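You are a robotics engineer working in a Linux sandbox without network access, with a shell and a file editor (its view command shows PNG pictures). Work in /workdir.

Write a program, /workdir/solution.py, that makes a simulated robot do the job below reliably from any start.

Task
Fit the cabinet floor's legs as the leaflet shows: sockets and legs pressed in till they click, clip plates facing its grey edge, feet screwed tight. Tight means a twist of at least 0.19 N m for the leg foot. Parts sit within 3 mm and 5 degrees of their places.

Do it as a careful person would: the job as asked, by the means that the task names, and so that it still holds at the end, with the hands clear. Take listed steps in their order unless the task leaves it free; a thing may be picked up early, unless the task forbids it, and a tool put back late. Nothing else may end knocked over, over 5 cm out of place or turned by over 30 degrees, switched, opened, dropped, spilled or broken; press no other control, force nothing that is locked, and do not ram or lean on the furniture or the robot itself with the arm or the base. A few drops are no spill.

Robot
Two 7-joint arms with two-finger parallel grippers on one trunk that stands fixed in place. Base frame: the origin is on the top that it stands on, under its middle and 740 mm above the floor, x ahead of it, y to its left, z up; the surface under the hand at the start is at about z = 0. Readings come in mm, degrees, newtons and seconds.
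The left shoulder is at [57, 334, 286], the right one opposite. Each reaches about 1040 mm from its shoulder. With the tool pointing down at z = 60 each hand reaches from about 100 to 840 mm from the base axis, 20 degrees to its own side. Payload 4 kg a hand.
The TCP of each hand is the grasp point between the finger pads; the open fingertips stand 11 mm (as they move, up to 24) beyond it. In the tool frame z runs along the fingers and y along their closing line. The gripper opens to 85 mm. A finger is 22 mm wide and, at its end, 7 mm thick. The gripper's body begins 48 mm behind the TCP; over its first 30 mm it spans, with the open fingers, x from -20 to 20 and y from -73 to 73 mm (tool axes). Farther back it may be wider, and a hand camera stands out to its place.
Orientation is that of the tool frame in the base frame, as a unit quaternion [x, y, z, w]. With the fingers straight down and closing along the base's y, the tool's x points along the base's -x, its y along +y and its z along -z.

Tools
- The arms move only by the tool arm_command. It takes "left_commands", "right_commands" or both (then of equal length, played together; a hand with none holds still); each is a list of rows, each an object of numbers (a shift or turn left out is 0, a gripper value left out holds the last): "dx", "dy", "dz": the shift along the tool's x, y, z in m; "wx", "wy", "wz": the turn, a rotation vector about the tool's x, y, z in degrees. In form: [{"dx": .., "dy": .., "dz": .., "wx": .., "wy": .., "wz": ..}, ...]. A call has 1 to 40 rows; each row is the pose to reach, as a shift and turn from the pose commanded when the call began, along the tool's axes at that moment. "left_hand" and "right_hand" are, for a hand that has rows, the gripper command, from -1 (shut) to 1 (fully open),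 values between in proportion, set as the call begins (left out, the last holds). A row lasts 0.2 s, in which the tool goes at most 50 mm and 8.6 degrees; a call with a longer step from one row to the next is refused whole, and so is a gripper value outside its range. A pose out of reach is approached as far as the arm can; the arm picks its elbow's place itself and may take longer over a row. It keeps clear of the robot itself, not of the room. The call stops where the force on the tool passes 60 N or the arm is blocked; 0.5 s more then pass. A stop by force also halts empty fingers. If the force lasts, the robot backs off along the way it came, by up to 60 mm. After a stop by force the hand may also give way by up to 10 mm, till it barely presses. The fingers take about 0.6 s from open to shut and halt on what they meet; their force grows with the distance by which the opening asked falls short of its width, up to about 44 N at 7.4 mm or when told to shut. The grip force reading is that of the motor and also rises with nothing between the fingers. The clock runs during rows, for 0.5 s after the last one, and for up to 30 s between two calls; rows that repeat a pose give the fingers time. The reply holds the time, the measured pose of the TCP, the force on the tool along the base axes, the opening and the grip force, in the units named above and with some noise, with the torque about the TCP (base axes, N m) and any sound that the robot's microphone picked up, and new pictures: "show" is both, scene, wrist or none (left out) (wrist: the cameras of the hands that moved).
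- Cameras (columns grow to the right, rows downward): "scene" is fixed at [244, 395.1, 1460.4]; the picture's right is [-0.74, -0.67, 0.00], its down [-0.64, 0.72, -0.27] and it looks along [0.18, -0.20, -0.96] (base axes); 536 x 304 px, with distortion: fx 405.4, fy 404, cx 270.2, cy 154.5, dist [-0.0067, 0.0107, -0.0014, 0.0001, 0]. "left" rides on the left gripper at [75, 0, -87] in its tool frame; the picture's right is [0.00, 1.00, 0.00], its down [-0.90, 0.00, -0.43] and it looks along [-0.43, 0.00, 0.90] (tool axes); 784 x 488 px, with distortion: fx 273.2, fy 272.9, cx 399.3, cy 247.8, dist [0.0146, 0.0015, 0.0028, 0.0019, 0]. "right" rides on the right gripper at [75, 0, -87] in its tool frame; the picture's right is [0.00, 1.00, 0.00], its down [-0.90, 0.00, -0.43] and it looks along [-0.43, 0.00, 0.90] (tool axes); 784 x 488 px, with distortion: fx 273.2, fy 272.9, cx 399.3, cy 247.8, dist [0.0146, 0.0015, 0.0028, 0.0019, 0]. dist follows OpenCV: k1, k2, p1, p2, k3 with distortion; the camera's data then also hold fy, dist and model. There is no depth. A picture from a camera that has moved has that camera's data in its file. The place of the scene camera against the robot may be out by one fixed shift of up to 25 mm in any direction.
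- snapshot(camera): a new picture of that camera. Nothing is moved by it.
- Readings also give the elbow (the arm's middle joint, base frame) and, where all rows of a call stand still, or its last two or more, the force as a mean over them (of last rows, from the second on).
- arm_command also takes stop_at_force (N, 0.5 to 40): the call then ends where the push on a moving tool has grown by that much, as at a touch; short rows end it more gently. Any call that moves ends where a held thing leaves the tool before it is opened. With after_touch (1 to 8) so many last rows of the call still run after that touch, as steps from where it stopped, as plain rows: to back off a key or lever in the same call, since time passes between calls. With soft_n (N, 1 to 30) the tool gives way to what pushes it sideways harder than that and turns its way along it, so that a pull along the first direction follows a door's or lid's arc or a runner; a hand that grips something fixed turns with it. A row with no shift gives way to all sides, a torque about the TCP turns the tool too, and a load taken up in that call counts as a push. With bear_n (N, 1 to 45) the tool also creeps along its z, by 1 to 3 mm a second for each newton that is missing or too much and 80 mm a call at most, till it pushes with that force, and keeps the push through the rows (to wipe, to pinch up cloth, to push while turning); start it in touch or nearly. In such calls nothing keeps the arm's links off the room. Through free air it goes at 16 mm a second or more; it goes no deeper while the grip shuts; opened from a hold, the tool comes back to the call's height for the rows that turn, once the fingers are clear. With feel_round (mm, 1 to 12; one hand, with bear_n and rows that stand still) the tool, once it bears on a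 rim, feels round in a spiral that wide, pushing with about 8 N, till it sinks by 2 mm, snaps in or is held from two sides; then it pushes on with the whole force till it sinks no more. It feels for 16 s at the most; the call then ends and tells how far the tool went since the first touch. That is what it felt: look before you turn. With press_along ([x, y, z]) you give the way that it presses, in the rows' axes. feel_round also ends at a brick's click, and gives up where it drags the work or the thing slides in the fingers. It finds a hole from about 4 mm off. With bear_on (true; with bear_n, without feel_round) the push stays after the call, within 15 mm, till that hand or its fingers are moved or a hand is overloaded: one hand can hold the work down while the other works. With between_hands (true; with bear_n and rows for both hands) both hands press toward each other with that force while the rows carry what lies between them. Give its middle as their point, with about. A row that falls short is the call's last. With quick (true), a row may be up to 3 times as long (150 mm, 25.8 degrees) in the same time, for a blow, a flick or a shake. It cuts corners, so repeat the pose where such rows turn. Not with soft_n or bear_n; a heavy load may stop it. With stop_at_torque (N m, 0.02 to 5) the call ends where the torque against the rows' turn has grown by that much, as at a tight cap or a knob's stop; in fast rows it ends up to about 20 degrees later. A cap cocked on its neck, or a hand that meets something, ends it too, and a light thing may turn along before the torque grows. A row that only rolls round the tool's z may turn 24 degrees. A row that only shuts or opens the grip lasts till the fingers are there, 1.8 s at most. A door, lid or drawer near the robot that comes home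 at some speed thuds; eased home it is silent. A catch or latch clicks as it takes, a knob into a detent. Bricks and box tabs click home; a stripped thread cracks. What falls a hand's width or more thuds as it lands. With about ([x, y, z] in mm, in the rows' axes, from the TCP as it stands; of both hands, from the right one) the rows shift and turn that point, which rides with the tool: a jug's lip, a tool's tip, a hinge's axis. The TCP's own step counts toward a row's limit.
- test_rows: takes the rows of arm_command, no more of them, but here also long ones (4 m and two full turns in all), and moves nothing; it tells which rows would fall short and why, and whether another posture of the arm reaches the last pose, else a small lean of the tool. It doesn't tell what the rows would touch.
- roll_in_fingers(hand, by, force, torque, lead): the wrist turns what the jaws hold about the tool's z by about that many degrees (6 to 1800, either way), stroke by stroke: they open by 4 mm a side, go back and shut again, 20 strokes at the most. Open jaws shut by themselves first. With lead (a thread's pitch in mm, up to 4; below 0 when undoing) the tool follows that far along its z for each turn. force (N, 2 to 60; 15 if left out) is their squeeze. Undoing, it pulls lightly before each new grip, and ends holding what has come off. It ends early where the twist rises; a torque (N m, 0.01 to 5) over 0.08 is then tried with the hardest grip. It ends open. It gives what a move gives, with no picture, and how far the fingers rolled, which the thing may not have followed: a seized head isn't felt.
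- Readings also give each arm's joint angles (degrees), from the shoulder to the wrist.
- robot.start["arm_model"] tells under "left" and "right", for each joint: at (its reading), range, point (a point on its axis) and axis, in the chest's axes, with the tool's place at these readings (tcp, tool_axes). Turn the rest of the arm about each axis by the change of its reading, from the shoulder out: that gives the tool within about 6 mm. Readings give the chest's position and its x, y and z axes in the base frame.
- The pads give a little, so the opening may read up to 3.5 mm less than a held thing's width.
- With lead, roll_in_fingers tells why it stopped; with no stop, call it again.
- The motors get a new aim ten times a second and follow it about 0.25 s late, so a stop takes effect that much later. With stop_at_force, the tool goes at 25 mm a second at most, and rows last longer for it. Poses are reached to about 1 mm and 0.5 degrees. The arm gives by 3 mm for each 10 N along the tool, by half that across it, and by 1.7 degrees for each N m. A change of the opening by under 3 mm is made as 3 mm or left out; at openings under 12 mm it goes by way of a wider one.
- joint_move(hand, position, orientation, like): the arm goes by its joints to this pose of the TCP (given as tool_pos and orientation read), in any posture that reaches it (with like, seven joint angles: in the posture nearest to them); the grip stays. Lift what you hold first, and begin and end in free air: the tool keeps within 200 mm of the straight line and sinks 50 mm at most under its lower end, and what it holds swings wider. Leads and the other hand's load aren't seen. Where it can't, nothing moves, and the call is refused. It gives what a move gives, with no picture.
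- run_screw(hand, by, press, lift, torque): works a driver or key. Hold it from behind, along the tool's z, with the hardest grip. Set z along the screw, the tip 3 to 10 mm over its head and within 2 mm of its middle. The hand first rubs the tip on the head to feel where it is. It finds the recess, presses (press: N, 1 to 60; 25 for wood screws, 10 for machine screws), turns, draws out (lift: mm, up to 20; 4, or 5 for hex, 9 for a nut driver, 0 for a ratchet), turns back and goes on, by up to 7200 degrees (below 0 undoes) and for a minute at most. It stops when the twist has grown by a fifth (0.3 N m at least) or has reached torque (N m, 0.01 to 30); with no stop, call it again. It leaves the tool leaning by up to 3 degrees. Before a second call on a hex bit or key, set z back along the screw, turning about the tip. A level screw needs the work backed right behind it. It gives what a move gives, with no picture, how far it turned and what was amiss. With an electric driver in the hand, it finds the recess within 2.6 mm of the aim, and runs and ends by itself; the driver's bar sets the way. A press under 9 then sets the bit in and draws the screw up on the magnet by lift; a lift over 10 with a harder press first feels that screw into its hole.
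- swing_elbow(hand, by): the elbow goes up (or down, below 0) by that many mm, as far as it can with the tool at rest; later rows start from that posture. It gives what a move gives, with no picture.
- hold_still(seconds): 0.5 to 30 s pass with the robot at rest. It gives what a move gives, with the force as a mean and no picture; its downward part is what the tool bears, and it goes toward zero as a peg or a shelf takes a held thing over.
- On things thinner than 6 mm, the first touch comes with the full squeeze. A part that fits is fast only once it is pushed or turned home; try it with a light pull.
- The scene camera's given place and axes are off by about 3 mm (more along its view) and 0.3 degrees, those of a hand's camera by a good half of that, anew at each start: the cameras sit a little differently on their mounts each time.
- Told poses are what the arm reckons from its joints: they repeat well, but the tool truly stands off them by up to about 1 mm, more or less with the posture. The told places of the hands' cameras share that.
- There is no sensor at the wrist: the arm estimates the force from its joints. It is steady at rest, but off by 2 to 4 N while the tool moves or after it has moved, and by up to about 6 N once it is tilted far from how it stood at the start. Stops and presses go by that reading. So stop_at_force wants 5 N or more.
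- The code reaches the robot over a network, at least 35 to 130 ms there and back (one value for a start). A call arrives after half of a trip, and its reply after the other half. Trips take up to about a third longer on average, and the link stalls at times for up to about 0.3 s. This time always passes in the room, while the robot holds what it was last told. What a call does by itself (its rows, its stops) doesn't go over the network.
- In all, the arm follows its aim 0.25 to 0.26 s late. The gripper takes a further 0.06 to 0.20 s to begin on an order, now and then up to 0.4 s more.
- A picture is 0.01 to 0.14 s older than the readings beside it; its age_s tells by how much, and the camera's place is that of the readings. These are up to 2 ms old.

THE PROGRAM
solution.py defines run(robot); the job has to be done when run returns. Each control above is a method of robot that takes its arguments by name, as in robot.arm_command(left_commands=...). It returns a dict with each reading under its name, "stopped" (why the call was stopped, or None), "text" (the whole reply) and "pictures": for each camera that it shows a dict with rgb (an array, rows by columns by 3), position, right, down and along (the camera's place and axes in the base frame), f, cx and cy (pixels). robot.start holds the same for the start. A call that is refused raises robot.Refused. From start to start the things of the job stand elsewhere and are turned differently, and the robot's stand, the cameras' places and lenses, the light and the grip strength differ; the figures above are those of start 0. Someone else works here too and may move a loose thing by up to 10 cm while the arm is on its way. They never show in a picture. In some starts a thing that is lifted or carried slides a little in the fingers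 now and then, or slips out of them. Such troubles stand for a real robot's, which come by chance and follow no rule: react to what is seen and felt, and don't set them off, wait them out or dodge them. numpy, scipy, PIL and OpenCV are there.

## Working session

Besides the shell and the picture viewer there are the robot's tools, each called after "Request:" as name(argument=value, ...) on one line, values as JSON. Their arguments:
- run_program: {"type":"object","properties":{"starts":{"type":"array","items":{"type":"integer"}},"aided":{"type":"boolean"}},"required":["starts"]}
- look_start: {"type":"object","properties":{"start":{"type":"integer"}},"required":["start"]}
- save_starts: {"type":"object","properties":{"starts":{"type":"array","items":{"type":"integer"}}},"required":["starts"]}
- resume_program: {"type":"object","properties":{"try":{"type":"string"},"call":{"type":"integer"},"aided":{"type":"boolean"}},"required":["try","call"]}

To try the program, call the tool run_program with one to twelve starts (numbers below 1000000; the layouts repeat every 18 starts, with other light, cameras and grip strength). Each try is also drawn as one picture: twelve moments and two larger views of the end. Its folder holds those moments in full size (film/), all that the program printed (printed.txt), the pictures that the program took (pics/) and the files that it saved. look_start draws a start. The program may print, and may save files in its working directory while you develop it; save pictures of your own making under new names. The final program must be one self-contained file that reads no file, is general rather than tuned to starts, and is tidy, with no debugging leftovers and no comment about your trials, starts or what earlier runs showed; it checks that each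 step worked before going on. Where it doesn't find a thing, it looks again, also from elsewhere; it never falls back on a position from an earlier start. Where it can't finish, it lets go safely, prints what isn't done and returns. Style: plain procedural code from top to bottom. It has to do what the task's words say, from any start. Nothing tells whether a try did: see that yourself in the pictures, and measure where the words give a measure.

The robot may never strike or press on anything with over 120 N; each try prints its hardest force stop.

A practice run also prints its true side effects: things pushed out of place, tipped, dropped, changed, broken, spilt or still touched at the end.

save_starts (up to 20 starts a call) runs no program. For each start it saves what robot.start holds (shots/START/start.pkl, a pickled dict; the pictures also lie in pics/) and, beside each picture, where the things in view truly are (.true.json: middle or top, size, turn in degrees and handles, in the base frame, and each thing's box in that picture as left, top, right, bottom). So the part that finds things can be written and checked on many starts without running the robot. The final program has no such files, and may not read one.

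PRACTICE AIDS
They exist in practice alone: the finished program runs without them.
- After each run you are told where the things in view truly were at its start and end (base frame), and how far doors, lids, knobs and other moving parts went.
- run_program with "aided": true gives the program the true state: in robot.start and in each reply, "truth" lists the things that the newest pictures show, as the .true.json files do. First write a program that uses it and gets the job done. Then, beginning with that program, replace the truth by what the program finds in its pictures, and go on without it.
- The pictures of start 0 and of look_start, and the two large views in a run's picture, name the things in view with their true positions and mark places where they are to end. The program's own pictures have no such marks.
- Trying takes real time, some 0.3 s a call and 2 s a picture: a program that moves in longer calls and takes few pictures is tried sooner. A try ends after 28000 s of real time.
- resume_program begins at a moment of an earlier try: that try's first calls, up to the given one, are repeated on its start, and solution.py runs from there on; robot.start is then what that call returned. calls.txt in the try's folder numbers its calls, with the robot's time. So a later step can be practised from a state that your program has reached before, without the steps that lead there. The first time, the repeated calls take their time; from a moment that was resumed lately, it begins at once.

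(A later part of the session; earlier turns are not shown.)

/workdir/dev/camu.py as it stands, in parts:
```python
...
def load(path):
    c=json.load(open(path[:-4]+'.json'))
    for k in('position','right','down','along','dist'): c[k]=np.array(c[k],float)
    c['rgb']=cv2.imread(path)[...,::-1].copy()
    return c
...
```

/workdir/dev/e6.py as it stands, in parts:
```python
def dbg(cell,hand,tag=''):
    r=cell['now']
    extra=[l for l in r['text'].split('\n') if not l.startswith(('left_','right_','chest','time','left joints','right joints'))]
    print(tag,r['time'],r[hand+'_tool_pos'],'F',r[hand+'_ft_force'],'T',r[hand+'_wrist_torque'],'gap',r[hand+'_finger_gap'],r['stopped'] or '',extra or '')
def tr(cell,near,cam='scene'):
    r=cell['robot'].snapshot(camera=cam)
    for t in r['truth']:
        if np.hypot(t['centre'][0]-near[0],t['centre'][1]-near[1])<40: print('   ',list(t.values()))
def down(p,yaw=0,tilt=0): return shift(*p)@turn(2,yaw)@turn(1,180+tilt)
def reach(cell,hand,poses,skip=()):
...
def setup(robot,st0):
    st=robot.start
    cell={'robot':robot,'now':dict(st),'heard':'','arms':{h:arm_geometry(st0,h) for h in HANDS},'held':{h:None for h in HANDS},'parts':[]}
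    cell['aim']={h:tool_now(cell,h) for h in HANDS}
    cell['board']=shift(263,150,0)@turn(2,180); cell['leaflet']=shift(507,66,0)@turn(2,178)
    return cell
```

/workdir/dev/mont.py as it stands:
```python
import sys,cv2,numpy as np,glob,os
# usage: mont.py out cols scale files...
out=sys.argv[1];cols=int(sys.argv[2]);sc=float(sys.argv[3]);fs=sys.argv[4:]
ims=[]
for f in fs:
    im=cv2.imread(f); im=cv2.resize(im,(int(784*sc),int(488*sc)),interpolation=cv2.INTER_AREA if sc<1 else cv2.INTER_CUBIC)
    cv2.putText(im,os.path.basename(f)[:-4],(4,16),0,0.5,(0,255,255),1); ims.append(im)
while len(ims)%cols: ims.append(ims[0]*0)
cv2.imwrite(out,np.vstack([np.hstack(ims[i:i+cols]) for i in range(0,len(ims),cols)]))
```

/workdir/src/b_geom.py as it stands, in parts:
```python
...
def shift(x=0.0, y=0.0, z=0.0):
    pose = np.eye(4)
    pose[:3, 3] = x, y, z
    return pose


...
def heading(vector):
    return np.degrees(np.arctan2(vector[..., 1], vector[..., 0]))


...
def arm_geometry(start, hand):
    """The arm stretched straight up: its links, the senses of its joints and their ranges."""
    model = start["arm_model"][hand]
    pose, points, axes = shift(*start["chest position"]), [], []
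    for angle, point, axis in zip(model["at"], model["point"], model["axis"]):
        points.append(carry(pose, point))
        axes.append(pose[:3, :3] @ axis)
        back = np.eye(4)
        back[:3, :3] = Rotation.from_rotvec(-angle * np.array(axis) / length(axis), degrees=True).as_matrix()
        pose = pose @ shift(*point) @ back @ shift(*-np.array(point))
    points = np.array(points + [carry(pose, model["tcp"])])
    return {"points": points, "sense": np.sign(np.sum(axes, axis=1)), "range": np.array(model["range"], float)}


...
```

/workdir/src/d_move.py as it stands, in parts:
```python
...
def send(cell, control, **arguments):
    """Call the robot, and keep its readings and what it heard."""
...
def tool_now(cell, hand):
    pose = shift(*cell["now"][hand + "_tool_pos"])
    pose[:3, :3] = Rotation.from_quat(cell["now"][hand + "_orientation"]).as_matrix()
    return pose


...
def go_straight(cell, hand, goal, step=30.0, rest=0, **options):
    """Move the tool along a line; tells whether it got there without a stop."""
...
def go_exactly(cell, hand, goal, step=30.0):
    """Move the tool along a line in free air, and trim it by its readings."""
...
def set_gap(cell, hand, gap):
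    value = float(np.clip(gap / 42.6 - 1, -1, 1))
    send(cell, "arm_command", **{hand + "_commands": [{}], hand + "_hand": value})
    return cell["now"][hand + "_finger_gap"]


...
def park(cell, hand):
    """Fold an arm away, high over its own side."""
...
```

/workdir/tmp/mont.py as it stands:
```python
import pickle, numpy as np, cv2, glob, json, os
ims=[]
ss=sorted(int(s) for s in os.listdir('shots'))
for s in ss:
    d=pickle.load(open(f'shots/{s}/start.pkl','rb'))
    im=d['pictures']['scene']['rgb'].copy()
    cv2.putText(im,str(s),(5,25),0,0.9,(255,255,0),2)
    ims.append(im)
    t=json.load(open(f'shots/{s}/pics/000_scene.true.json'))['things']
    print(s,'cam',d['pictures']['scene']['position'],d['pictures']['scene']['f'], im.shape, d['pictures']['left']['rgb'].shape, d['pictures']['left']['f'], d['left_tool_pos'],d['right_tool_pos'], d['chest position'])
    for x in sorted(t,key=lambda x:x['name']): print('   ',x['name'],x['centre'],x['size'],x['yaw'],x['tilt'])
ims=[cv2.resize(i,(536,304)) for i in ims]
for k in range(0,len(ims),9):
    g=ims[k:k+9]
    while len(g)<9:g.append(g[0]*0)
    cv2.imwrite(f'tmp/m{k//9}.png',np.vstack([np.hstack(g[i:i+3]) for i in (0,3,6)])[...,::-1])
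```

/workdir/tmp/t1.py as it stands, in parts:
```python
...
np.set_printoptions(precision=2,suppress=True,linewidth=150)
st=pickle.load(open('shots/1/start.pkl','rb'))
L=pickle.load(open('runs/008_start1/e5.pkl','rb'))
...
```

View /workdir/runs/011_start1/film.png

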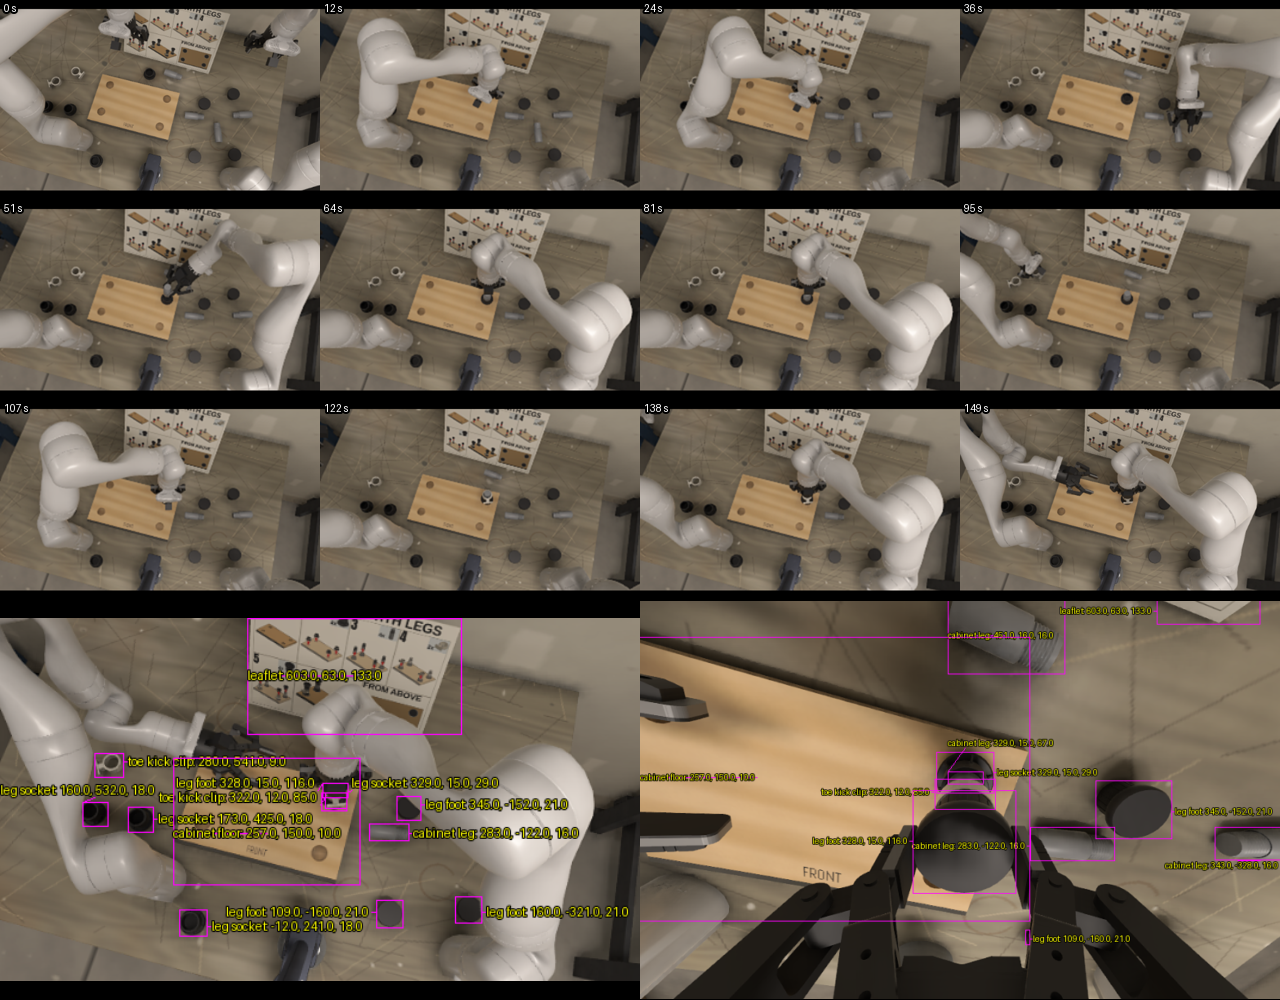

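```bash
cd /workdir && python3 -c "
import cv2,numpy as np
a=cv2.imread('runs/011_start1/pics/114_left.png');b=cv2.imread('runs/011_start1/pics/117_left.png');c=cv2.imread('runs/011_start1/pics/094_left.png');d=cv2.imread('runs/011_start1/pics/089_left.png')
f=lambda i:cv2.resize(i[100:400,250:550],None,fx=2,fy=2,interpolation=cv2.INTER_CUBIC)
cv2.imwrite('tmp/a.png',np.vstack([np.hstack([f(a),f(b)]),np.hstack([f(d),f(c)])]))
"; cat runs/011_start1/printed.txt | tail -22 | cut -c1-200; cat runs/011_start1/calls.txt | sed -n 60,100p | cut -c1-120
```

```text
    ['leg foot', [423.0, -269.0, 21.0], [54.0, 54.0, 41.0], 161.0, 0, [0.0, 41.0]]
 128.5 [422.5, -269.1, 45.2] F [-0.2, -0.2, 0.6] T [0.05, -0.07, 0.01] gap 52.8  
    ['leg foot', [422.0, -268.0, 21.0], [54.0, 54.0, 41.0], 161.0, 0, [0.0, 41.0]]
reach True 13 room 89 dq [ 42.  -1.  -1. -20.   0.  21.   2.] err 1.0 dt 2.6
    ['toe kick clip', [322.0, 12.0, 85.0], [42.0, 57.0, 18.0], -71.0, 2, [75.0, 96.0]]
    ['leg socket', [329.0, 15.0, 29.0], [56.0, 56.0, 36.0], 120.0, 0, [11.0, 47.0]]
    ['leg foot', [327.0, 16.0, 183.0], [54.0, 54.0, 41.0], -154.0, 0, [163.0, 204.0]]
    ['cabinet leg', [329.0, 15.0, 67.0], [32.0, 32.0, 84.0], -45.0, 0, [25.0, 109.0]]
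    ['toe kick clip', [322.0, 12.0, 85.0], [42.0, 57.0, 18.0], -71.0, 2, [75.0, 96.0]]
    ['leg socket', [329.0, 15.0, 29.0], [56.0, 56.0, 36.0], 120.0, 0, [11.0, 47.0]]
    ['leg foot', [327.0, 16.0, 133.0], [54.0, 54.0, 41.0], -154.0, 0, [113.0, 154.0]]
    ['cabinet leg', [329.0, 15.0, 67.0], [32.0, 32.0, 84.0], -45.0, 0, [25.0, 109.0]]
reach True 0 room 77 dq [  24.   58.   -0.   39.  114. -157. -108.] err 1.4 dt 11.3
    ['toe kick clip', [322.0, 12.0, 85.0], [42.0, 57.0, 18.0], -71.0, 2, [75.0, 96.0]]
    ['leg socket', [329.0, 15.0, 29.0], [56.0, 56.0, 36.0], 120.0, 0, [11.0, 47.0]]
    ['leg foot', [327.0, 16.0, 134.0], [54.0, 54.0, 41.0], -154.0, 0, [113.0, 154.0]]
    ['cabinet leg', [329.0, 15.0, 67.0], [32.0, 32.0, 84.0], -45.0, 0, [25.0, 109.0]]
insert 148.7 [328.9, 14.5, 142.1] F [0.2, 0.3, 1.7] T [-0.11, -0.19, -0.06] gap 52.8 stopped in row 16 (right hand): the force on the tool changed by as much as was asked; the commanded pose now lies 
    ['toe kick clip', [322.0, 12.0, 85.0], [42.0, 57.0, 18.0], -71.0, 1, [76.0, 95.0]]
    ['leg socket', [329.0, 15.0, 29.0], [56.0, 56.0, 36.0], 120.0, 0, [11.0, 47.0]]
    ['leg foot', [328.0, 15.0, 116.0], [54.0, 54.0, 41.0], -154.0, 0, [95.0, 136.0]]
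    ['cabinet leg', [329.0, 15.0, 67.0], [32.0, 32.0, 84.0], -45.0, 0, [25.0, 109.0]]
60 96.4 s arm_command
61 101.5 s joint_move
62 101.5 s snapshot
63 102.7 s arm_command
64 102.8 s snapshot
65 104.5 s arm_command
66 106.1 s arm_command
67 107.4 s arm_command
68 108.8 s arm_command
69 110.1 s arm_command
70 111.5 s arm_command
71 112.8 s arm_command
72 112.9 s snapshot
73 113.7 s arm_command
74 114.8 s arm_command
75 116.2 s arm_command
76 116.2 s snapshot
77 119.2 s joint_move
78 122.1 s joint_move
79 125.5 s joint_move
80 125.5 s snapshot
81 126.9 s arm_command
82 128.5 s arm_command
83 128.6 s snapshot
84 129.8 s arm_command
85 132.4 s joint_move
86 132.5 s snapshot
87 133.6 s arm_command
88 133.7 s snapshot
89 138.4 s joint_move
90 140.9 s joint_move
91 143.5 s joint_move
92 144.9 s joint_move
93 145.0 s snapshot
94 148.7 s arm_command
95 148.8 s snapshot
```

View /workdir/tmp/a.png

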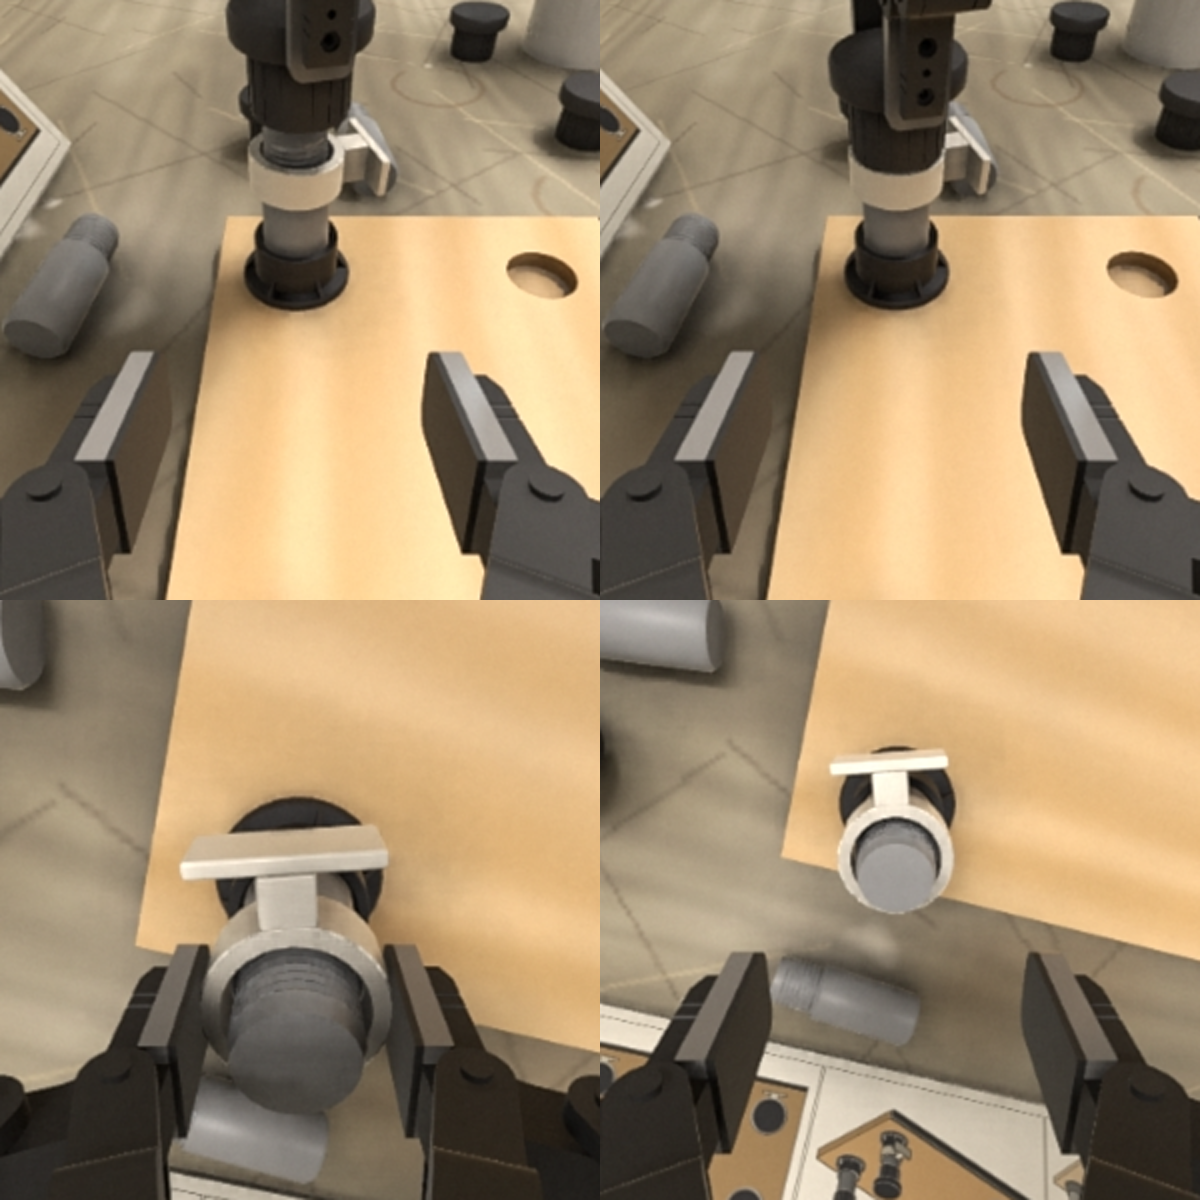

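```bash
cd /workdir && python3 - <<'E'
import pickle
s=pickle.load(open('shots/1/start.pkl','rb'))
open('dev/st1.py','w').write('ST0='+repr({'arm_model':s['arm_model'],'chest position':s['chest position']})+'\n')
E
cat > dev/e7.py <<'E'
def run(robot):
    cell=setup(robot,ST0); H=[328,15]; A=np.array
    ys=range(0,360,15)
    P0=tool_now(cell,'left'); P0=down(H+[94],heading(-P0[:3,0]))
    cell['aim']['left']=P0
    for z in range(91,50,-3):
        go_straight(cell,'left',shift(0,0,z-94)@P0,3,rest=2)
        if cell['now']['left_ft_force'][2]>45: break
    tr(cell,H,'left')
    go_straight(cell,'left',tool_now(cell,'left'))
    set_gap(cell,'left',60); go_straight(cell,'left',shift(0,0,100)@P0);tr(cell,H,'left')
    park(cell,'left')
    F=A([423,-269,0.])
    P=reach(cell,'right',[[down(F+[0,0,z],y) for z in (120,45)] for y in ys])
    go_exactly(cell,'right',P[1]); set_gap(cell,'right',0); go_straight(cell,'right',P[0])
    P=reach(cell,'right',[[down(H+[z],y) for z in (210,160,125)] for y in ys])
    go_exactly(cell,'right',P[1]);tr(cell,H,'right')
    reach(cell,'left',[[down([328,170,120],90,70)]]); tr(cell,H,'left')
    go_straight(cell,'right',P[2],1.5,stop_at_force=8); dbg(cell,'right','insert'); tr(cell,H,'left')
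E
cat src/a_head.py src/b_geom.py src/c_room.py src/d_move.py dev/st1.py dev/e6.py dev/e7.py dev/logwrap.py > solution.py
```

```text
(no output)
```

Request:
resume_program(try="011_start1", call=71, aided=true)

```text
start 1: the program ran to its end; ended at 167 s after 35 calls; force stops 0; side effects: legs foot2 is still touched; picture: runs/012_start1/film.png
truly, at the start (base frame, mm): toe kick clip middle [352.0, 455.0, 9.0], turned -18.0 degrees; toe kick clip middle [280.0, 541.0, 9.0], turned -144.0 degrees; leg socket middle [173.0, 425.0, 18.0], turned -14.0 degrees; cabinet leg middle [283.0, -122.0, 16.0], turned -82.0 degrees; leg foot middle [160.0, -321.0, 21.0], turned -59.0 degrees; leg socket middle [160.0, 532.0, 18.0], turned 30.0 degrees; cabinet leg middle [451.0, 16.0, 16.0], turned -96.0 degrees; leg foot middle [109.0, -160.0, 21.0], turned -123.0 degrees; leg socket middle [428.0, 123.0, 18.0], turned 137.0 degrees; cabinet leg middle [343.0, -328.0, 16.0], turned 108.0 degrees; leg foot middle [423.0, -269.0, 21.0], turned 161.0 degrees; leg socket middle [-12.0, 241.0, 18.0], turned 29.0 degrees; cabinet leg middle [237.0, -238.0, 16.0], turned 17.0 degrees; leg foot middle [345.0, -152.0, 21.0], turned -32.0 degrees; leaflet middle [603.0, 63.0, 133.0], turned -92.0 degrees; cabinet floor middle [257.0, 150.0, 10.0], turned -90.0 degrees
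truly, at the end (base frame, mm): toe kick clip middle [322.0, 12.0, 56.0], turned -71.0 degrees; toe kick clip middle [280.0, 541.0, 9.0], turned -144.0 degrees; leg socket middle [173.0, 425.0, 18.0], turned -14.0 degrees; cabinet leg middle [283.0, -122.0, 16.0], turned -82.0 degrees; leg foot middle [160.0, -321.0, 21.0], turned -59.0 degrees; leg socket middle [160.0, 532.0, 18.0], turned 30.0 degrees; cabinet leg middle [451.0, 16.0, 16.0], turned -96.0 degrees; leg foot middle [109.0, -160.0, 21.0], turned -123.0 degrees; leg socket middle [328.0, 15.0, 29.0], turned 120.0 degrees; cabinet leg middle [343.0, -328.0, 16.0], turned 108.0 degrees; leg foot middle [328.0, 15.0, 113.0], turned -154.0 degrees; leg socket middle [-12.0, 241.0, 18.0], turned 29.0 degrees; cabinet leg middle [328.0, 15.0, 67.0], turned -45.0 degrees; leg foot middle [345.0, -152.0, 21.0], turned -32.0 degrees; cabinet floor middle [257.0, 150.0, 10.0], turned -90.0 degrees; leaflet middle [603.0, 63.0, 133.0], turned -92.0 degrees
    ['toe kick clip', [322.0, 12.0, 56.0], [42.0, 57.0, 18.0], -71.0, 0, [47.0, 65.0]]
    ['leg socket', [329.0, 15.0, 29.0], [56.0, 56.0, 36.0], 120.0, 0, [11.0, 47.0]]
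    ['cabinet leg', [329.0, 15.0, 67.0], [32.0, 32.0, 84.0], -44.0, 0, [25.0, 109.0]]
    ['toe kick clip', [322.0, 12.0, 56.0], [42.0, 57.0, 18.0], -71.0, 0, [47.0, 65.0]]
    ['leg socket', [329.0, 15.0, 29.0], [56.0, 56.0, 36.0], 120.0, 0, [11.0, 47.0]]
    ['cabinet leg', [329.0, 15.0, 67.0], [32.0, 32.0, 84.0], -45.0, 0, [25.0, 109.0]]
reach True 10 room 34 dq [ 56.  29.  -3.  22.  -0. -51.  -2.] err 0.9 dt 3.4
reach True 13 room 89 dq [ 43.  -1.   0. -20.  -0.  21.   3.] err 1.5 dt 2.7
    ['toe kick clip', [322.0, 12.0, 56.0], [42.0, 57.0, 18.0], -71.0, 0, [47.0, 65.0]]
    ['leg socket', [329.0, 15.0, 29.0], [56.0, 56.0, 36.0], 120.0, 0, [11.0, 47.0]]
    ['leg foot', [328.0, 15.0, 133.0], [54.0, 54.0, 41.0], -154.0, 0, [113.0, 154.0]]
    ['cabinet leg', [329.0, 15.0, 67.0], [32.0, 32.0, 84.0], -45.0, 0, [25.0, 109.0]]
reach True 0 room 77 dq [  18.   58.   -5.   39.  113. -157. -108.] err 2.1 dt 12.3
    ['toe kick clip', [322.0, 12.0, 56.0], [42.0, 57.0, 18.0], -71.0, 0, [47.0, 65.0]]
    ['leg socket', [329.0, 15.0, 29.0], [56.0, 56.0, 36.0], 120.0, 0, [11.0, 47.0]]
    ['leg foot', [328.0, 15.0, 134.0], [54.0, 54.0, 41.0], -154.0, 0, [113.0, 154.0]]
    ['cabinet leg', [329.0, 15.0, 67.0], [32.0, 32.0, 84.0], -45.0, 0, [25.0, 109.0]]
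insert 166.4 [328.8, 14.2, 139.2] F [0.5, -1.0, 2.7] T [-0.03, -0.14, -0.18] gap 52.8 stopped in row 18 (right hand): the force on the tool changed by as much as was asked; the commanded pose now lies on the row's line, as far along as the tool got ["stopped in row 18 (right hand): the force on the tool changed by as much as was asked; the commanded pose now lies on the row's line, as far along as the tool got"]
    ['toe kick clip', [322.0, 12.0, 56.0], [42.0, 57.0, 18.0], -71.0, 0, [47.0, 65.0]]
    ['leg socket', [328.0, 15.0, 29.0], [56.0, 56.0, 36.0], 120.0, 0, [11.0, 47.0]]
    ['leg foot', [328.0, 15.0, 113.0], [54.0, 54.0, 41.0], -154.0, 0, [92.0, 133.0]]
    ['cabinet leg', [328.0, 15.0, 67.0], [32.0, 32.0, 84.0], -45.0, 0, [25.0, 109.0]]
```

```bash
cd /workdir && cut -c1-230 runs/012_start1/log.txt
```

```text
1 t114 arm_c left {'n': 3, 'to': [0.0, 0.0, 3.0, 0.0, 0.0, 0.0]} -> [329.0, 14.5, 99.1] F [-1.2, 1.3, 16.7] Tz 0.13 gap 42.0 q [49, 30, 0, 110, 0, 40, 115] 
2 t115 arm_c left {'n': 3, 'to': [0.0, 0.0, 3.0, 0.0, 0.0, 0.0]} -> [328.9, 14.4, 95.7] F [0.0, 1.8, 17.1] Tz 0.13 gap 42.0 q [49, 30, 0, 110, 0, 39, 115] 
3 t116 arm_c left {'n': 3, 'to': [0.0, 0.0, 3.0, 0.0, 0.0, 0.0]} -> [329.2, 14.3, 93.1] F [-0.1, 1.4, 16.6] Tz 0.13 gap 42.0 q [49, 31, 0, 110, 1, 39, 115] 
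4 t118 arm_c left {'n': 3, 'to': [0.0, 0.0, 3.0, 0.0, 0.0, 0.0]} -> [329.0, 14.3, 89.8] F [-0.7, 1.9, 16.8] Tz 0.15 gap 42.0 q [49, 31, 0, 110, 1, 38, 115] 
5 t119 arm_c left {'n': 3, 'to': [0.0, 0.0, 3.0, 0.0, 0.0, 0.0]} -> [329.0, 14.6, 87.3] F [-0.2, 0.8, 17.1] Tz 0.15 gap 42.0 q [49, 32, 0, 111, 1, 38, 115] 
6 t120 arm_c left {'n': 3, 'to': [0.0, 0.0, 3.0, 0.0, 0.0, 0.0]} -> [329.0, 14.3, 84.1] F [-0.7, 0.2, 16.1] Tz 0.15 gap 42.0 q [49, 32, 0, 111, 1, 37, 115] 
7 t121 arm_c left {'n': 3, 'to': [0.0, 0.0, 3.0, 0.0, 0.0, 0.0]} -> [329.2, 14.4, 80.8] F [-0.4, 0.3, 17.0] Tz 0.15 gap 42.0 q [49, 32, 0, 111, 1, 36, 115] 
8 t122 arm_c left {'n': 3, 'to': [0.0, 0.0, 3.0, 0.0, 0.0, 0.0]} -> [328.8, 14.5, 77.8] F [-0.3, 0.9, 17.1] Tz 0.17 gap 42.0 q [49, 33, 0, 111, 1, 36, 115] 
9 t123 arm_c left {'n': 3, 'to': [0.0, 0.0, 3.0, 0.0, 0.0, 0.0]} -> [329.0, 14.6, 75.0] F [-0.2, 1.2, 16.9] Tz 0.13 gap 42.0 q [49, 33, 0, 111, 1, 36, 115] 
10 t124 arm_c left {'n': 3, 'to': [0.0, 0.0, 3.0, 0.0, 0.0, 0.0]} -> [329.1, 14.7, 73.1] F [-0.7, 1.2, 19.0] Tz 0.16 gap 42.0 q [50, 33, 1, 111, 0, 35, 116] 
11 t126 arm_c left {'n': 3, 'to': [0.0, 0.0, 3.0, 0.0, 0.0, 0.0]} -> [329.1, 14.4, 71.9] F [-1.3, 2.5, 22.2] Tz 0.14 gap 42.0 q [50, 33, 1, 111, 0, 35, 116] 
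12 t127 arm_c left {'n': 3, 'to': [0.0, 0.0, 3.0, 0.0, 0.0, 0.0]} -> [329.3, 14.8, 70.9] F [-1.9, 3.0, 26.8] Tz 0.07 gap 42.0 q [50, 33, 1, 111, 0, 35, 116] 
13 t128 arm_c left {'n': 3, 'to': [0.0, 0.0, 3.0, 0.0, 0.0, 0.0]} -> [329.4, 14.6, 68.4] F [-1.5, 3.3, 27.3] Tz 0.07 gap 42.0 q [50, 34, 1, 112, 0, 34, 116] 
14 t129 arm_c left {'n': 3, 'to': [0.0, 0.0, 3.0, 0.0, 0.0, 0.0]} -> [329.4, 14.5, 68.3] F [-2.4, 4.3, 33.7] Tz 0.05 gap 42.0 q [50, 34, 1, 111, 0, 35, 116] 
15 snap left
16 t130 arm_c left {'n': 1, 'to': [-1.2, -0.8, -16.3, 0.2, -0.3, 0.2]} -> [329.4, 14.6, 68.3] F [1.3, -1.7, -0.2] Tz 0.15 gap 42.0 q [50, 34, 0, 111, 0, 35, 116] 
17 t131 arm_c left {'left_hand': 0.41, 'n': 1, 'to': [0, 0, 0, 0, 0, 0]} -> [329.3, 14.7, 68.2] F [1.4, -1.0, -0.8] Tz 0.21 gap 59.5 q [50, 34, 0, 111, 0, 35, 116] 
18 t132 arm_c left {'n': 5, 'to': [0.5, 0.5, -125.7, -0.2, 0.3, -0.2]} -> [327.9, 14.8, 194.5] F [0.1, -0.9, -0.4] Tz 0.01 gap 59.5 q [50, 21, 0, 102, 0, 57, 116] 
19 snap left
20 t136 joint left {'like': [-0.2, 8.2, 0.1, 98.6, 0.0, 73.3, 115.8]} -> [420.3, 330.3, 302.4] F [0.1, -0.3, -0.9] Tz 0.13 gap 59.5 q [-1, 8, -1, 99, 0, 73, 116] 
21 t138 joint left {'like': [-50.0, -5.0, 0.0, 95.0, 0.0, 90.0, 115.8]} -> [239.5, 542.1, 395.9] F [-0.3, -2.1, -0.1] Tz 0.09 gap 59.5 q [-44, -5, 5, 95, 0, 90, 115] 
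22 t142 joint right {'like': [9.3, 23.5, 0.0, 116.9, 0.0, 39.6, -39.3]} -> [422.9, -268.9, 119.8] F [-2.1, -0.8, 1.9] Tz 0.0 gap 70.3 q [9, 23, -1, 117, 1, 39, -40] 
23 t143 arm_c right {'n': 4, 'to': [-0.1, 0.1, 75.0, 0.0, 0.0, 0.0]} -> [422.7, -269.3, 44.9] F [-1.8, -1.6, 1.4] Tz 0.03 gap 70.3 q [9, 33, 0, 121, 0, 26, -40] 
24 t145 arm_c right {'right_hand': -1.0, 'n': 1, 'to': [0, 0, 0, 0, 0, 0]} -> [422.8, -269.3, 45.2] F [-1.9, -1.4, 1.3] Tz 0.04 gap 52.8 q [9, 33, 0, 121, 0, 26, -40] 
25 t146 arm_c right {'n': 3, 'to': [0.0, 0.0, -75.0, 0.0, 0.0, 0.0]} -> [422.8, -269.1, 120.5] F [0.5, 0.5, -1.0] Tz -0.1 gap 52.8 q [9, 23, 0, 117, 0, 40, -40] 
26 t149 joint right {'like': [52.0, 22.8, 0.0, 96.6, 0.0, 60.6, -37.0]} -> [328.0, 15.3, 209.8] F [0.1, -1.5, -0.3] Tz 0.07 gap 52.8 q [51, 23, -2, 97, 0, 60, -38] 
27 t150 arm_c right {'n': 3, 'to': [-0.1, 0.0, 50.0, -0.0, -0.0, -0.0]} -> [328.1, 14.7, 159.6] F [-0.6, -0.5, 2.0] Tz -0.03 gap 52.8 q [51, 27, -2, 101, 1, 52, -38] 
28 snap right
29 t155 joint left {'like': [-39.5, 16.1, 1.4, 110.4, 42.5, 18.5, 55.2]} -> [443.7, 747.3, 270.0] F [0.0, 0.8, 0.1] Tz -0.08 gap 59.5 q [-39, 16, 2, 110, 42, 19, 56] 
30 t157 joint left {'like': [-37.2, 26.7, -0.6, 118.1, 63.5, -17.3, 25.1]} -> [571.2, 605.0, 187.4] F [0.4, 1.2, 0.0] Tz -0.3 gap 59.5 q [-38, 27, -1, 118, 63, -17, 25] 
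31 t160 joint left {'like': [-34.9, 37.2, -2.5, 125.8, 84.6, -53.2, -5.0]} -> [550.6, 347.4, 156.9] F [1.1, -2.1, 1.8] Tz -0.09 gap 59.5 q [-36, 37, -4, 126, 84, -52, -5] 
32 t162 joint left {'like': [-26.3, 53.2, 0.0, 133.9, 113.7, -67.0, 6.9]} -> [327.0, 169.5, 120.0] F [0.7, -2.5, 1.0] Tz -0.4 gap 59.5 q [-28, 53, -2, 134, 114, -65, 6] 
33 snap left
34 t166 arm_c right {'stop_at_force': 8, 'n': 24, 'to': [0.0, 0.0, 35.0, -0.0, 0.0, -0.0]} -> [328.8, 14.2, 139.2] F [0.5, -1.0, 2.7] Tz -0.18 gap 52.8 q [51, 28, -1, 103, 1, 49, -38] ['stopped in row 18 (right hand): TOUCH']
35 snap left
real time 66
```

```bash
cd /workdir && cat > dev/e8.py <<'E'
def run(robot):
    cell=setup(robot,ST0); H=[328,15]; A=np.array
    for i in range(8):
        r=send(cell,'roll_in_fingers',hand='right',by=180,force=30,torque=0.3,lead=2.0)
        dbg(cell,'right'); 
        r=robot.snapshot(camera='left')
        print([list(t.values())[1:] for t in r['truth'] if np.hypot(t['centre'][0]-H[0],t['centre'][1]-H[1])<40])
E
cat src/a_head.py src/b_geom.py src/c_room.py src/d_move.py dev/st1.py dev/e6.py dev/e8.py dev/logwrap.py > solution.py; tail -3 runs/012_start1/calls.txt
```

```text
104 162.2 s snapshot
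105 166.4 s arm_command
106 166.5 s snapshot
```

Request:
resume_program(try="012_start1", call=105, aided=true)

```text
start 1: the program ran to its end; ended at 303 s after 16 calls; force stops 0; side effects: none; picture: runs/013_start1/film.png
truly, at the start (base frame, mm): toe kick clip middle [352.0, 455.0, 9.0], turned -18.0 degrees; toe kick clip middle [280.0, 541.0, 9.0], turned -144.0 degrees; leg socket middle [173.0, 425.0, 18.0], turned -14.0 degrees; cabinet leg middle [283.0, -122.0, 16.0], turned -82.0 degrees; leg foot middle [160.0, -321.0, 21.0], turned -59.0 degrees; leg socket middle [160.0, 532.0, 18.0], turned 30.0 degrees; cabinet leg middle [451.0, 16.0, 16.0], turned -96.0 degrees; leg foot middle [109.0, -160.0, 21.0], turned -123.0 degrees; leg socket middle [428.0, 123.0, 18.0], turned 137.0 degrees; cabinet leg middle [343.0, -328.0, 16.0], turned 108.0 degrees; leg foot middle [423.0, -269.0, 21.0], turned 161.0 degrees; leg socket middle [-12.0, 241.0, 18.0], turned 29.0 degrees; cabinet leg middle [237.0, -238.0, 16.0], turned 17.0 degrees; leg foot middle [345.0, -152.0, 21.0], turned -32.0 degrees; leaflet middle [603.0, 63.0, 133.0], turned -92.0 degrees; cabinet floor middle [257.0, 150.0, 10.0], turned -90.0 degrees
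truly, at the end (base frame, mm): toe kick clip middle [317.0, 11.0, 56.0], turned -73.0 degrees; toe kick clip middle [280.0, 541.0, 9.0], turned -144.0 degrees; leg socket middle [173.0, 425.0, 18.0], turned -14.0 degrees; cabinet leg middle [283.0, -122.0, 16.0], turned -82.0 degrees; leg foot middle [160.0, -321.0, 21.0], turned -59.0 degrees; leg socket middle [160.0, 532.0, 18.0], turned 30.0 degrees; cabinet leg middle [451.0, 16.0, 16.0], turned -96.0 degrees; leg foot middle [109.0, -160.0, 21.0], turned -123.0 degrees; leg socket middle [324.0, 13.0, 29.0], turned 118.0 degrees; cabinet leg middle [343.0, -328.0, 16.0], turned 108.0 degrees; leg foot middle [324.0, 13.0, 104.0], turned -155.0 degrees; leg socket middle [-12.0, 241.0, 18.0], turned 29.0 degrees; cabinet leg middle [324.0, 13.0, 67.0], turned -47.0 degrees; leg foot middle [345.0, -152.0, 21.0], turned -32.0 degrees; cabinet floor middle [257.0, 151.0, 10.0], turned -92.0 degrees; leaflet middle [603.0, 63.0, 133.0], turned -92.0 degrees
 15.0, 29.0], [56.0, 56.0, 36.0], 119.0, 0, [11.0, 47.0]], [[328.0, 15.0, 108.0], [54.0, 54.0, 41.0], 26.0, 0, [88.0, 129.0]], [[328.0, 15.0, 67.0], [32.0, 32.0, 84.0], -45.0, 0, [25.0, 109.0]]]
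 233.5 [327.6, 13.9, 134.0] F [-0.8, -0.2, 0.8] T [-0.02, -0.16, -0.08] gap 65.5  ['fingers rolled: 180.0', 'strokes: 2']
[[[320.0, 12.0, 56.0], [42.0, 57.0, 18.0], -71.0, 0, [47.0, 65.0]], [[327.0, 14.0, 29.0], [56.0, 56.0, 36.0], 119.0, 0, [11.0, 47.0]], [[327.0, 14.0, 107.0], [54.0, 54.0, 41.0], -154.0, 0, [86.0, 127.0]], [[327.0, 14.0, 67.0], [32.0, 32.0, 84.0], -45.0, 0, [25.0, 109.0]]]
 252.6 [326.5, 13.5, 133.3] F [0.0, -0.8, 1.5] T [0.16, -0.11, 0.03] gap 65.5  ['fingers rolled: 180.0', 'strokes: 2']
[[[320.0, 12.0, 56.0], [42.0, 57.0, 18.0], -71.0, 0, [47.0, 65.0]], [[327.0, 14.0, 29.0], [56.0, 56.0, 36.0], 119.0, 0, [11.0, 47.0]], [[327.0, 14.0, 105.0], [54.0, 54.0, 41.0], 26.0, 0, [85.0, 126.0]], [[327.0, 14.0, 67.0], [32.0, 32.0, 84.0], -45.0, 0, [25.0, 109.0]]]
 279.5 [327.4, 13.2, 131.9] F [-1.1, 1.3, 0.3] T [-0.16, 0.04, -0.03] gap 66.5 the twist at the wrist rose to the torque asked for ['fingers rolled: 143.0', 'strokes: 3', 'stopped: the twist at the wrist rose to the torque asked for']
[[[320.0, 12.0, 56.0], [42.0, 57.0, 18.0], -71.0, 0, [47.0, 65.0]], [[327.0, 14.0, 29.0], [56.0, 56.0, 36.0], 119.0, 0, [11.0, 47.0]], [[327.0, 14.0, 104.0], [54.0, 54.0, 41.0], -152.0, 0, [83.0, 124.0]], [[327.0, 14.0, 67.0], [32.0, 32.0, 84.0], -45.0, 0, [25.0, 109.0]]]
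 291.1 [326.4, 13.4, 132.6] F [0.4, -1.1, 1.2] T [0.17, 0.04, -0.02] gap 66.5 the twist at the wrist rose to the torque asked for ['fingers rolled: 2.0', 'strokes: 2', 'stopped: the twist at the wrist rose to the torque asked for']
[[[318.0, 11.0, 56.0], [42.0, 57.0, 18.0], -72.0, 0, [47.0, 65.0]], [[325.0, 14.0, 29.0], [56.0, 56.0, 36.0], 118.0, 0, [11.0, 47.0]], [[325.0, 14.0, 104.0], [54.0, 54.0, 41.0], -155.0, 0, [83.0, 124.0]], [[325.0, 14.0, 67.0], [32.0, 32.0, 84.0], -46.0, 0, [25.0, 109.0]]]
 302.6 [325.2, 13.7, 133.2] F [-1.1, -0.4, 1.3] T [0.09, -0.23, -0.05] gap 66.5 the twist at the wrist rose to the torque asked for ['fingers rolled: 1.0', 'strokes: 2', 'stopped: the twist at the wrist rose to the torque asked for']
[[[317.0, 11.0, 56.0], [42.0, 57.0, 18.0], -73.0, 0, [47.0, 65.0]], [[324.0, 13.0, 29.0], [56.0, 56.0, 36.0], 118.0, 0, [11.0, 47.0]], [[324.0, 13.0, 104.0], [54.0, 54.0, 41.0], -155.0, 0, [83.0, 124.0]], [[324.0, 13.0, 67.0], [32.0, 32.0, 84.0], -47.0, 0, [25.0, 109.0]]]
```

```bash
cd /workdir && cut -c1-250 runs/013_start1/printed.txt; cut -c1-250 runs/013_start1/log.txt | tail -3; python3 dev/mont.py tmp/a.png 3 0.55 runs/013_start1/pics/*left.png
```

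```text
 176.3 [327.4, 14.4, 135.7] F [-1.1, 0.2, 1.3] T [0.02, -0.13, -0.03] gap 65.3  ['fingers rolled: 180.0', 'strokes: 2']
[[[321.0, 12.0, 56.0], [42.0, 57.0, 18.0], -71.0, 0, [47.0, 65.0]], [[328.0, 15.0, 29.0], [56.0, 56.0, 36.0], 120.0, 0, [11.0, 47.0]], [[328.0, 15.0, 111.0], [54.0, 54.0, 41.0], 26.0, 0, [91.0, 132.0]], [[328.0, 15.0, 67.0], [32.0, 32.0, 84.0], -45.0
 195.0 [329.3, 14.0, 134.9] F [-0.5, 0.2, 1.5] T [0.0, 0.03, -0.02] gap 65.3  ['fingers rolled: 180.0', 'strokes: 2']
[[[321.0, 12.0, 56.0], [42.0, 57.0, 18.0], -71.0, 0, [47.0, 65.0]], [[328.0, 15.0, 29.0], [56.0, 56.0, 36.0], 120.0, 0, [11.0, 47.0]], [[328.0, 15.0, 110.0], [54.0, 54.0, 41.0], -154.0, 0, [89.0, 130.0]], [[328.0, 15.0, 67.0], [32.0, 32.0, 84.0], -45
 214.2 [328.1, 13.9, 134.8] F [-0.6, -0.1, 0.6] T [0.06, -0.12, 0.04] gap 65.3  ['fingers rolled: 180.0', 'strokes: 2']
[[[321.0, 12.0, 56.0], [42.0, 57.0, 18.0], -71.0, 0, [47.0, 65.0]], [[328.0, 15.0, 29.0], [56.0, 56.0, 36.0], 119.0, 0, [11.0, 47.0]], [[328.0, 15.0, 108.0], [54.0, 54.0, 41.0], 26.0, 0, [88.0, 129.0]], [[328.0, 15.0, 67.0], [32.0, 32.0, 84.0], -45.0
 233.5 [327.6, 13.9, 134.0] F [-0.8, -0.2, 0.8] T [-0.02, -0.16, -0.08] gap 65.5  ['fingers rolled: 180.0', 'strokes: 2']
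[[[320.0, 12.0, 56.0], [42.0, 57.0, 18.0], -71.0, 0, [47.0, 65.0]], [[327.0, 14.0, 29.0], [56.0, 56.0, 36.0], 119.0, 0, [11.0, 47.0]], [[327.0, 14.0, 107.0], [54.0, 54.0, 41.0], -154.0, 0, [86.0, 127.0]], [[327.0, 14.0, 67.0], [32.0, 32.0, 84.0], -45
 252.6 [326.5, 13.5, 133.3] F [0.0, -0.8, 1.5] T [0.16, -0.11, 0.03] gap 65.5  ['fingers rolled: 180.0', 'strokes: 2']
[[[320.0, 12.0, 56.0], [42.0, 57.0, 18.0], -71.0, 0, [47.0, 65.0]], [[327.0, 14.0, 29.0], [56.0, 56.0, 36.0], 119.0, 0, [11.0, 47.0]], [[327.0, 14.0, 105.0], [54.0, 54.0, 41.0], 26.0, 0, [85.0, 126.0]], [[327.0, 14.0, 67.0], [32.0, 32.0, 84.0], -45.0
 279.5 [327.4, 13.2, 131.9] F [-1.1, 1.3, 0.3] T [-0.16, 0.04, -0.03] gap 66.5 the twist at the wrist rose to the torque asked for ['fingers rolled: 143.0', 'strokes: 3', 'stopped: the twist at the wrist rose to the torque asked for']
[[[320.0, 12.0, 56.0], [42.0, 57.0, 18.0], -71.0, 0, [47.0, 65.0]], [[327.0, 14.0, 29.0], [56.0, 56.0, 36.0], 119.0, 0, [11.0, 47.0]], [[327.0, 14.0, 104.0], [54.0, 54.0, 41.0], -152.0, 0, [83.0, 124.0]], [[327.0, 14.0, 67.0], [32.0, 32.0, 84.0], -45
 291.1 [326.4, 13.4, 132.6] F [0.4, -1.1, 1.2] T [0.17, 0.04, -0.02] gap 66.5 the twist at the wrist rose to the torque asked for ['fingers rolled: 2.0', 'strokes: 2', 'stopped: the twist at the wrist rose to the torque asked for']
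[[[318.0, 11.0, 56.0], [42.0, 57.0, 18.0], -72.0, 0, [47.0, 65.0]], [[325.0, 14.0, 29.0], [56.0, 56.0, 36.0], 118.0, 0, [11.0, 47.0]], [[325.0, 14.0, 104.0], [54.0, 54.0, 41.0], -155.0, 0, [83.0, 124.0]], [[325.0, 14.0, 67.0], [32.0, 32.0, 84.0], -46
 302.6 [325.2, 13.7, 133.2] F [-1.1, -0.4, 1.3] T [0.09, -0.23, -0.05] gap 66.5 the twist at the wrist rose to the torque asked for ['fingers rolled: 1.0', 'strokes: 2', 'stopped: the twist at the wrist rose to the torque asked for']
[[[317.0, 11.0, 56.0], [42.0, 57.0, 18.0], -73.0, 0, [47.0, 65.0]], [[324.0, 13.0, 29.0], [56.0, 56.0, 36.0], 118.0, 0, [11.0, 47.0]], [[324.0, 13.0, 104.0], [54.0, 54.0, 41.0], -155.0, 0, [83.0, 124.0]], [[324.0, 13.0, 67.0], [32.0, 32.0, 84.0], -47
15 t303 roll_ right {'by': 180, 'force': 30, 'torque': 0.3, 'lead': 2.0} -> [325.2, 13.7, 133.2] F [-1.1, -0.4, 1.3] Tz -0.05 gap 66.5 q [84, 35, 47, 104, -31, 55, -132] ['fingers rolled: 1.0', 'strokes: 2', 'stopped: the twist at the wrist rose to t
16 snap left
real time 133
```

View /workdir/tmp/a.png

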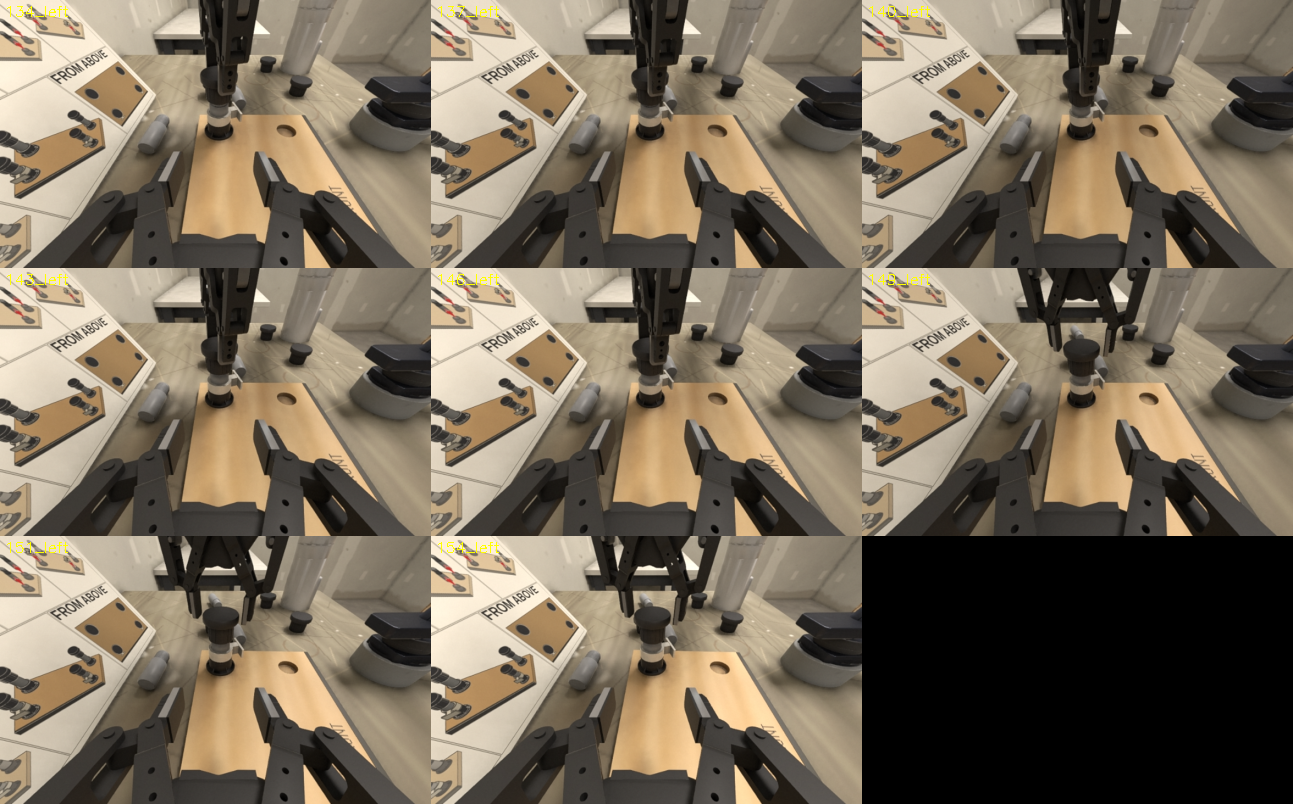

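```bash
cd /workdir && grep roll runs/013_start1/log.txt | sed 's/{.*}//' | cut -c1-200; python3 -c "
import pickle
s=pickle.load(open('shots/1/start.pkl','rb'));print(s['arm_model']['right']['range'])"
```

```text
1 t176 roll_ right  -> [327.4, 14.4, 135.7] F [-1.1, 0.2, 1.3] Tz -0.03 gap 65.3 q [93, 43, 66, 105, -44, 63, -175] ['fingers rolled: 180.0', 'strokes: 2']
3 t195 roll_ right  -> [329.3, 14.0, 134.9] F [-0.5, 0.2, 1.5] Tz -0.02 gap 65.3 q [93, 43, 66, 104, -44, 63, -176] ['fingers rolled: 180.0', 'strokes: 2']
5 t214 roll_ right  -> [328.1, 13.9, 134.8] F [-0.6, -0.1, 0.6] Tz 0.04 gap 65.3 q [94, 43, 67, 105, -44, 63, -176] ['fingers rolled: 180.0', 'strokes: 2']
7 t234 roll_ right  -> [327.6, 13.9, 134.0] F [-0.8, -0.2, 0.8] Tz -0.08 gap 65.5 q [94, 43, 67, 105, -44, 63, -176] ['fingers rolled: 180.0', 'strokes: 2']
9 t253 roll_ right  -> [326.5, 13.5, 133.3] F [0.0, -0.8, 1.5] Tz 0.03 gap 65.5 q [94, 43, 67, 106, -45, 63, -175] ['fingers rolled: 180.0', 'strokes: 2']
11 t280 roll_ right  -> [327.4, 13.2, 131.9] F [-1.1, 1.3, 0.3] Tz -0.03 gap 66.5 q [83, 35, 46, 105, -30, 54, -126] ['fingers rolled: 143.0', 'strokes: 3', 'stopped: the twist at the wrist rose to th
13 t291 roll_ right  -> [326.4, 13.4, 132.6] F [0.4, -1.1, 1.2] Tz -0.02 gap 66.5 q [83, 35, 47, 104, -31, 55, -130] ['fingers rolled: 2.0', 'strokes: 2', 'stopped: the twist at the wrist rose to the 
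15 t303 roll_ right  -> [325.2, 13.7, 133.2] F [-1.1, -0.4, 1.3] Tz -0.05 gap 66.5 q [84, 35, 47, 104, -31, 55, -132] ['fingers rolled: 1.0', 'strokes: 2', 'stopped: the twist at the wrist rose to the
[[-175.0, 175.0], [-126.0, 126.0], [-175.0, 175.0], [2.0, 145.0], [-175.0, 175.0], [-117.0, 117.0], [-175.0, 175.0]]
```

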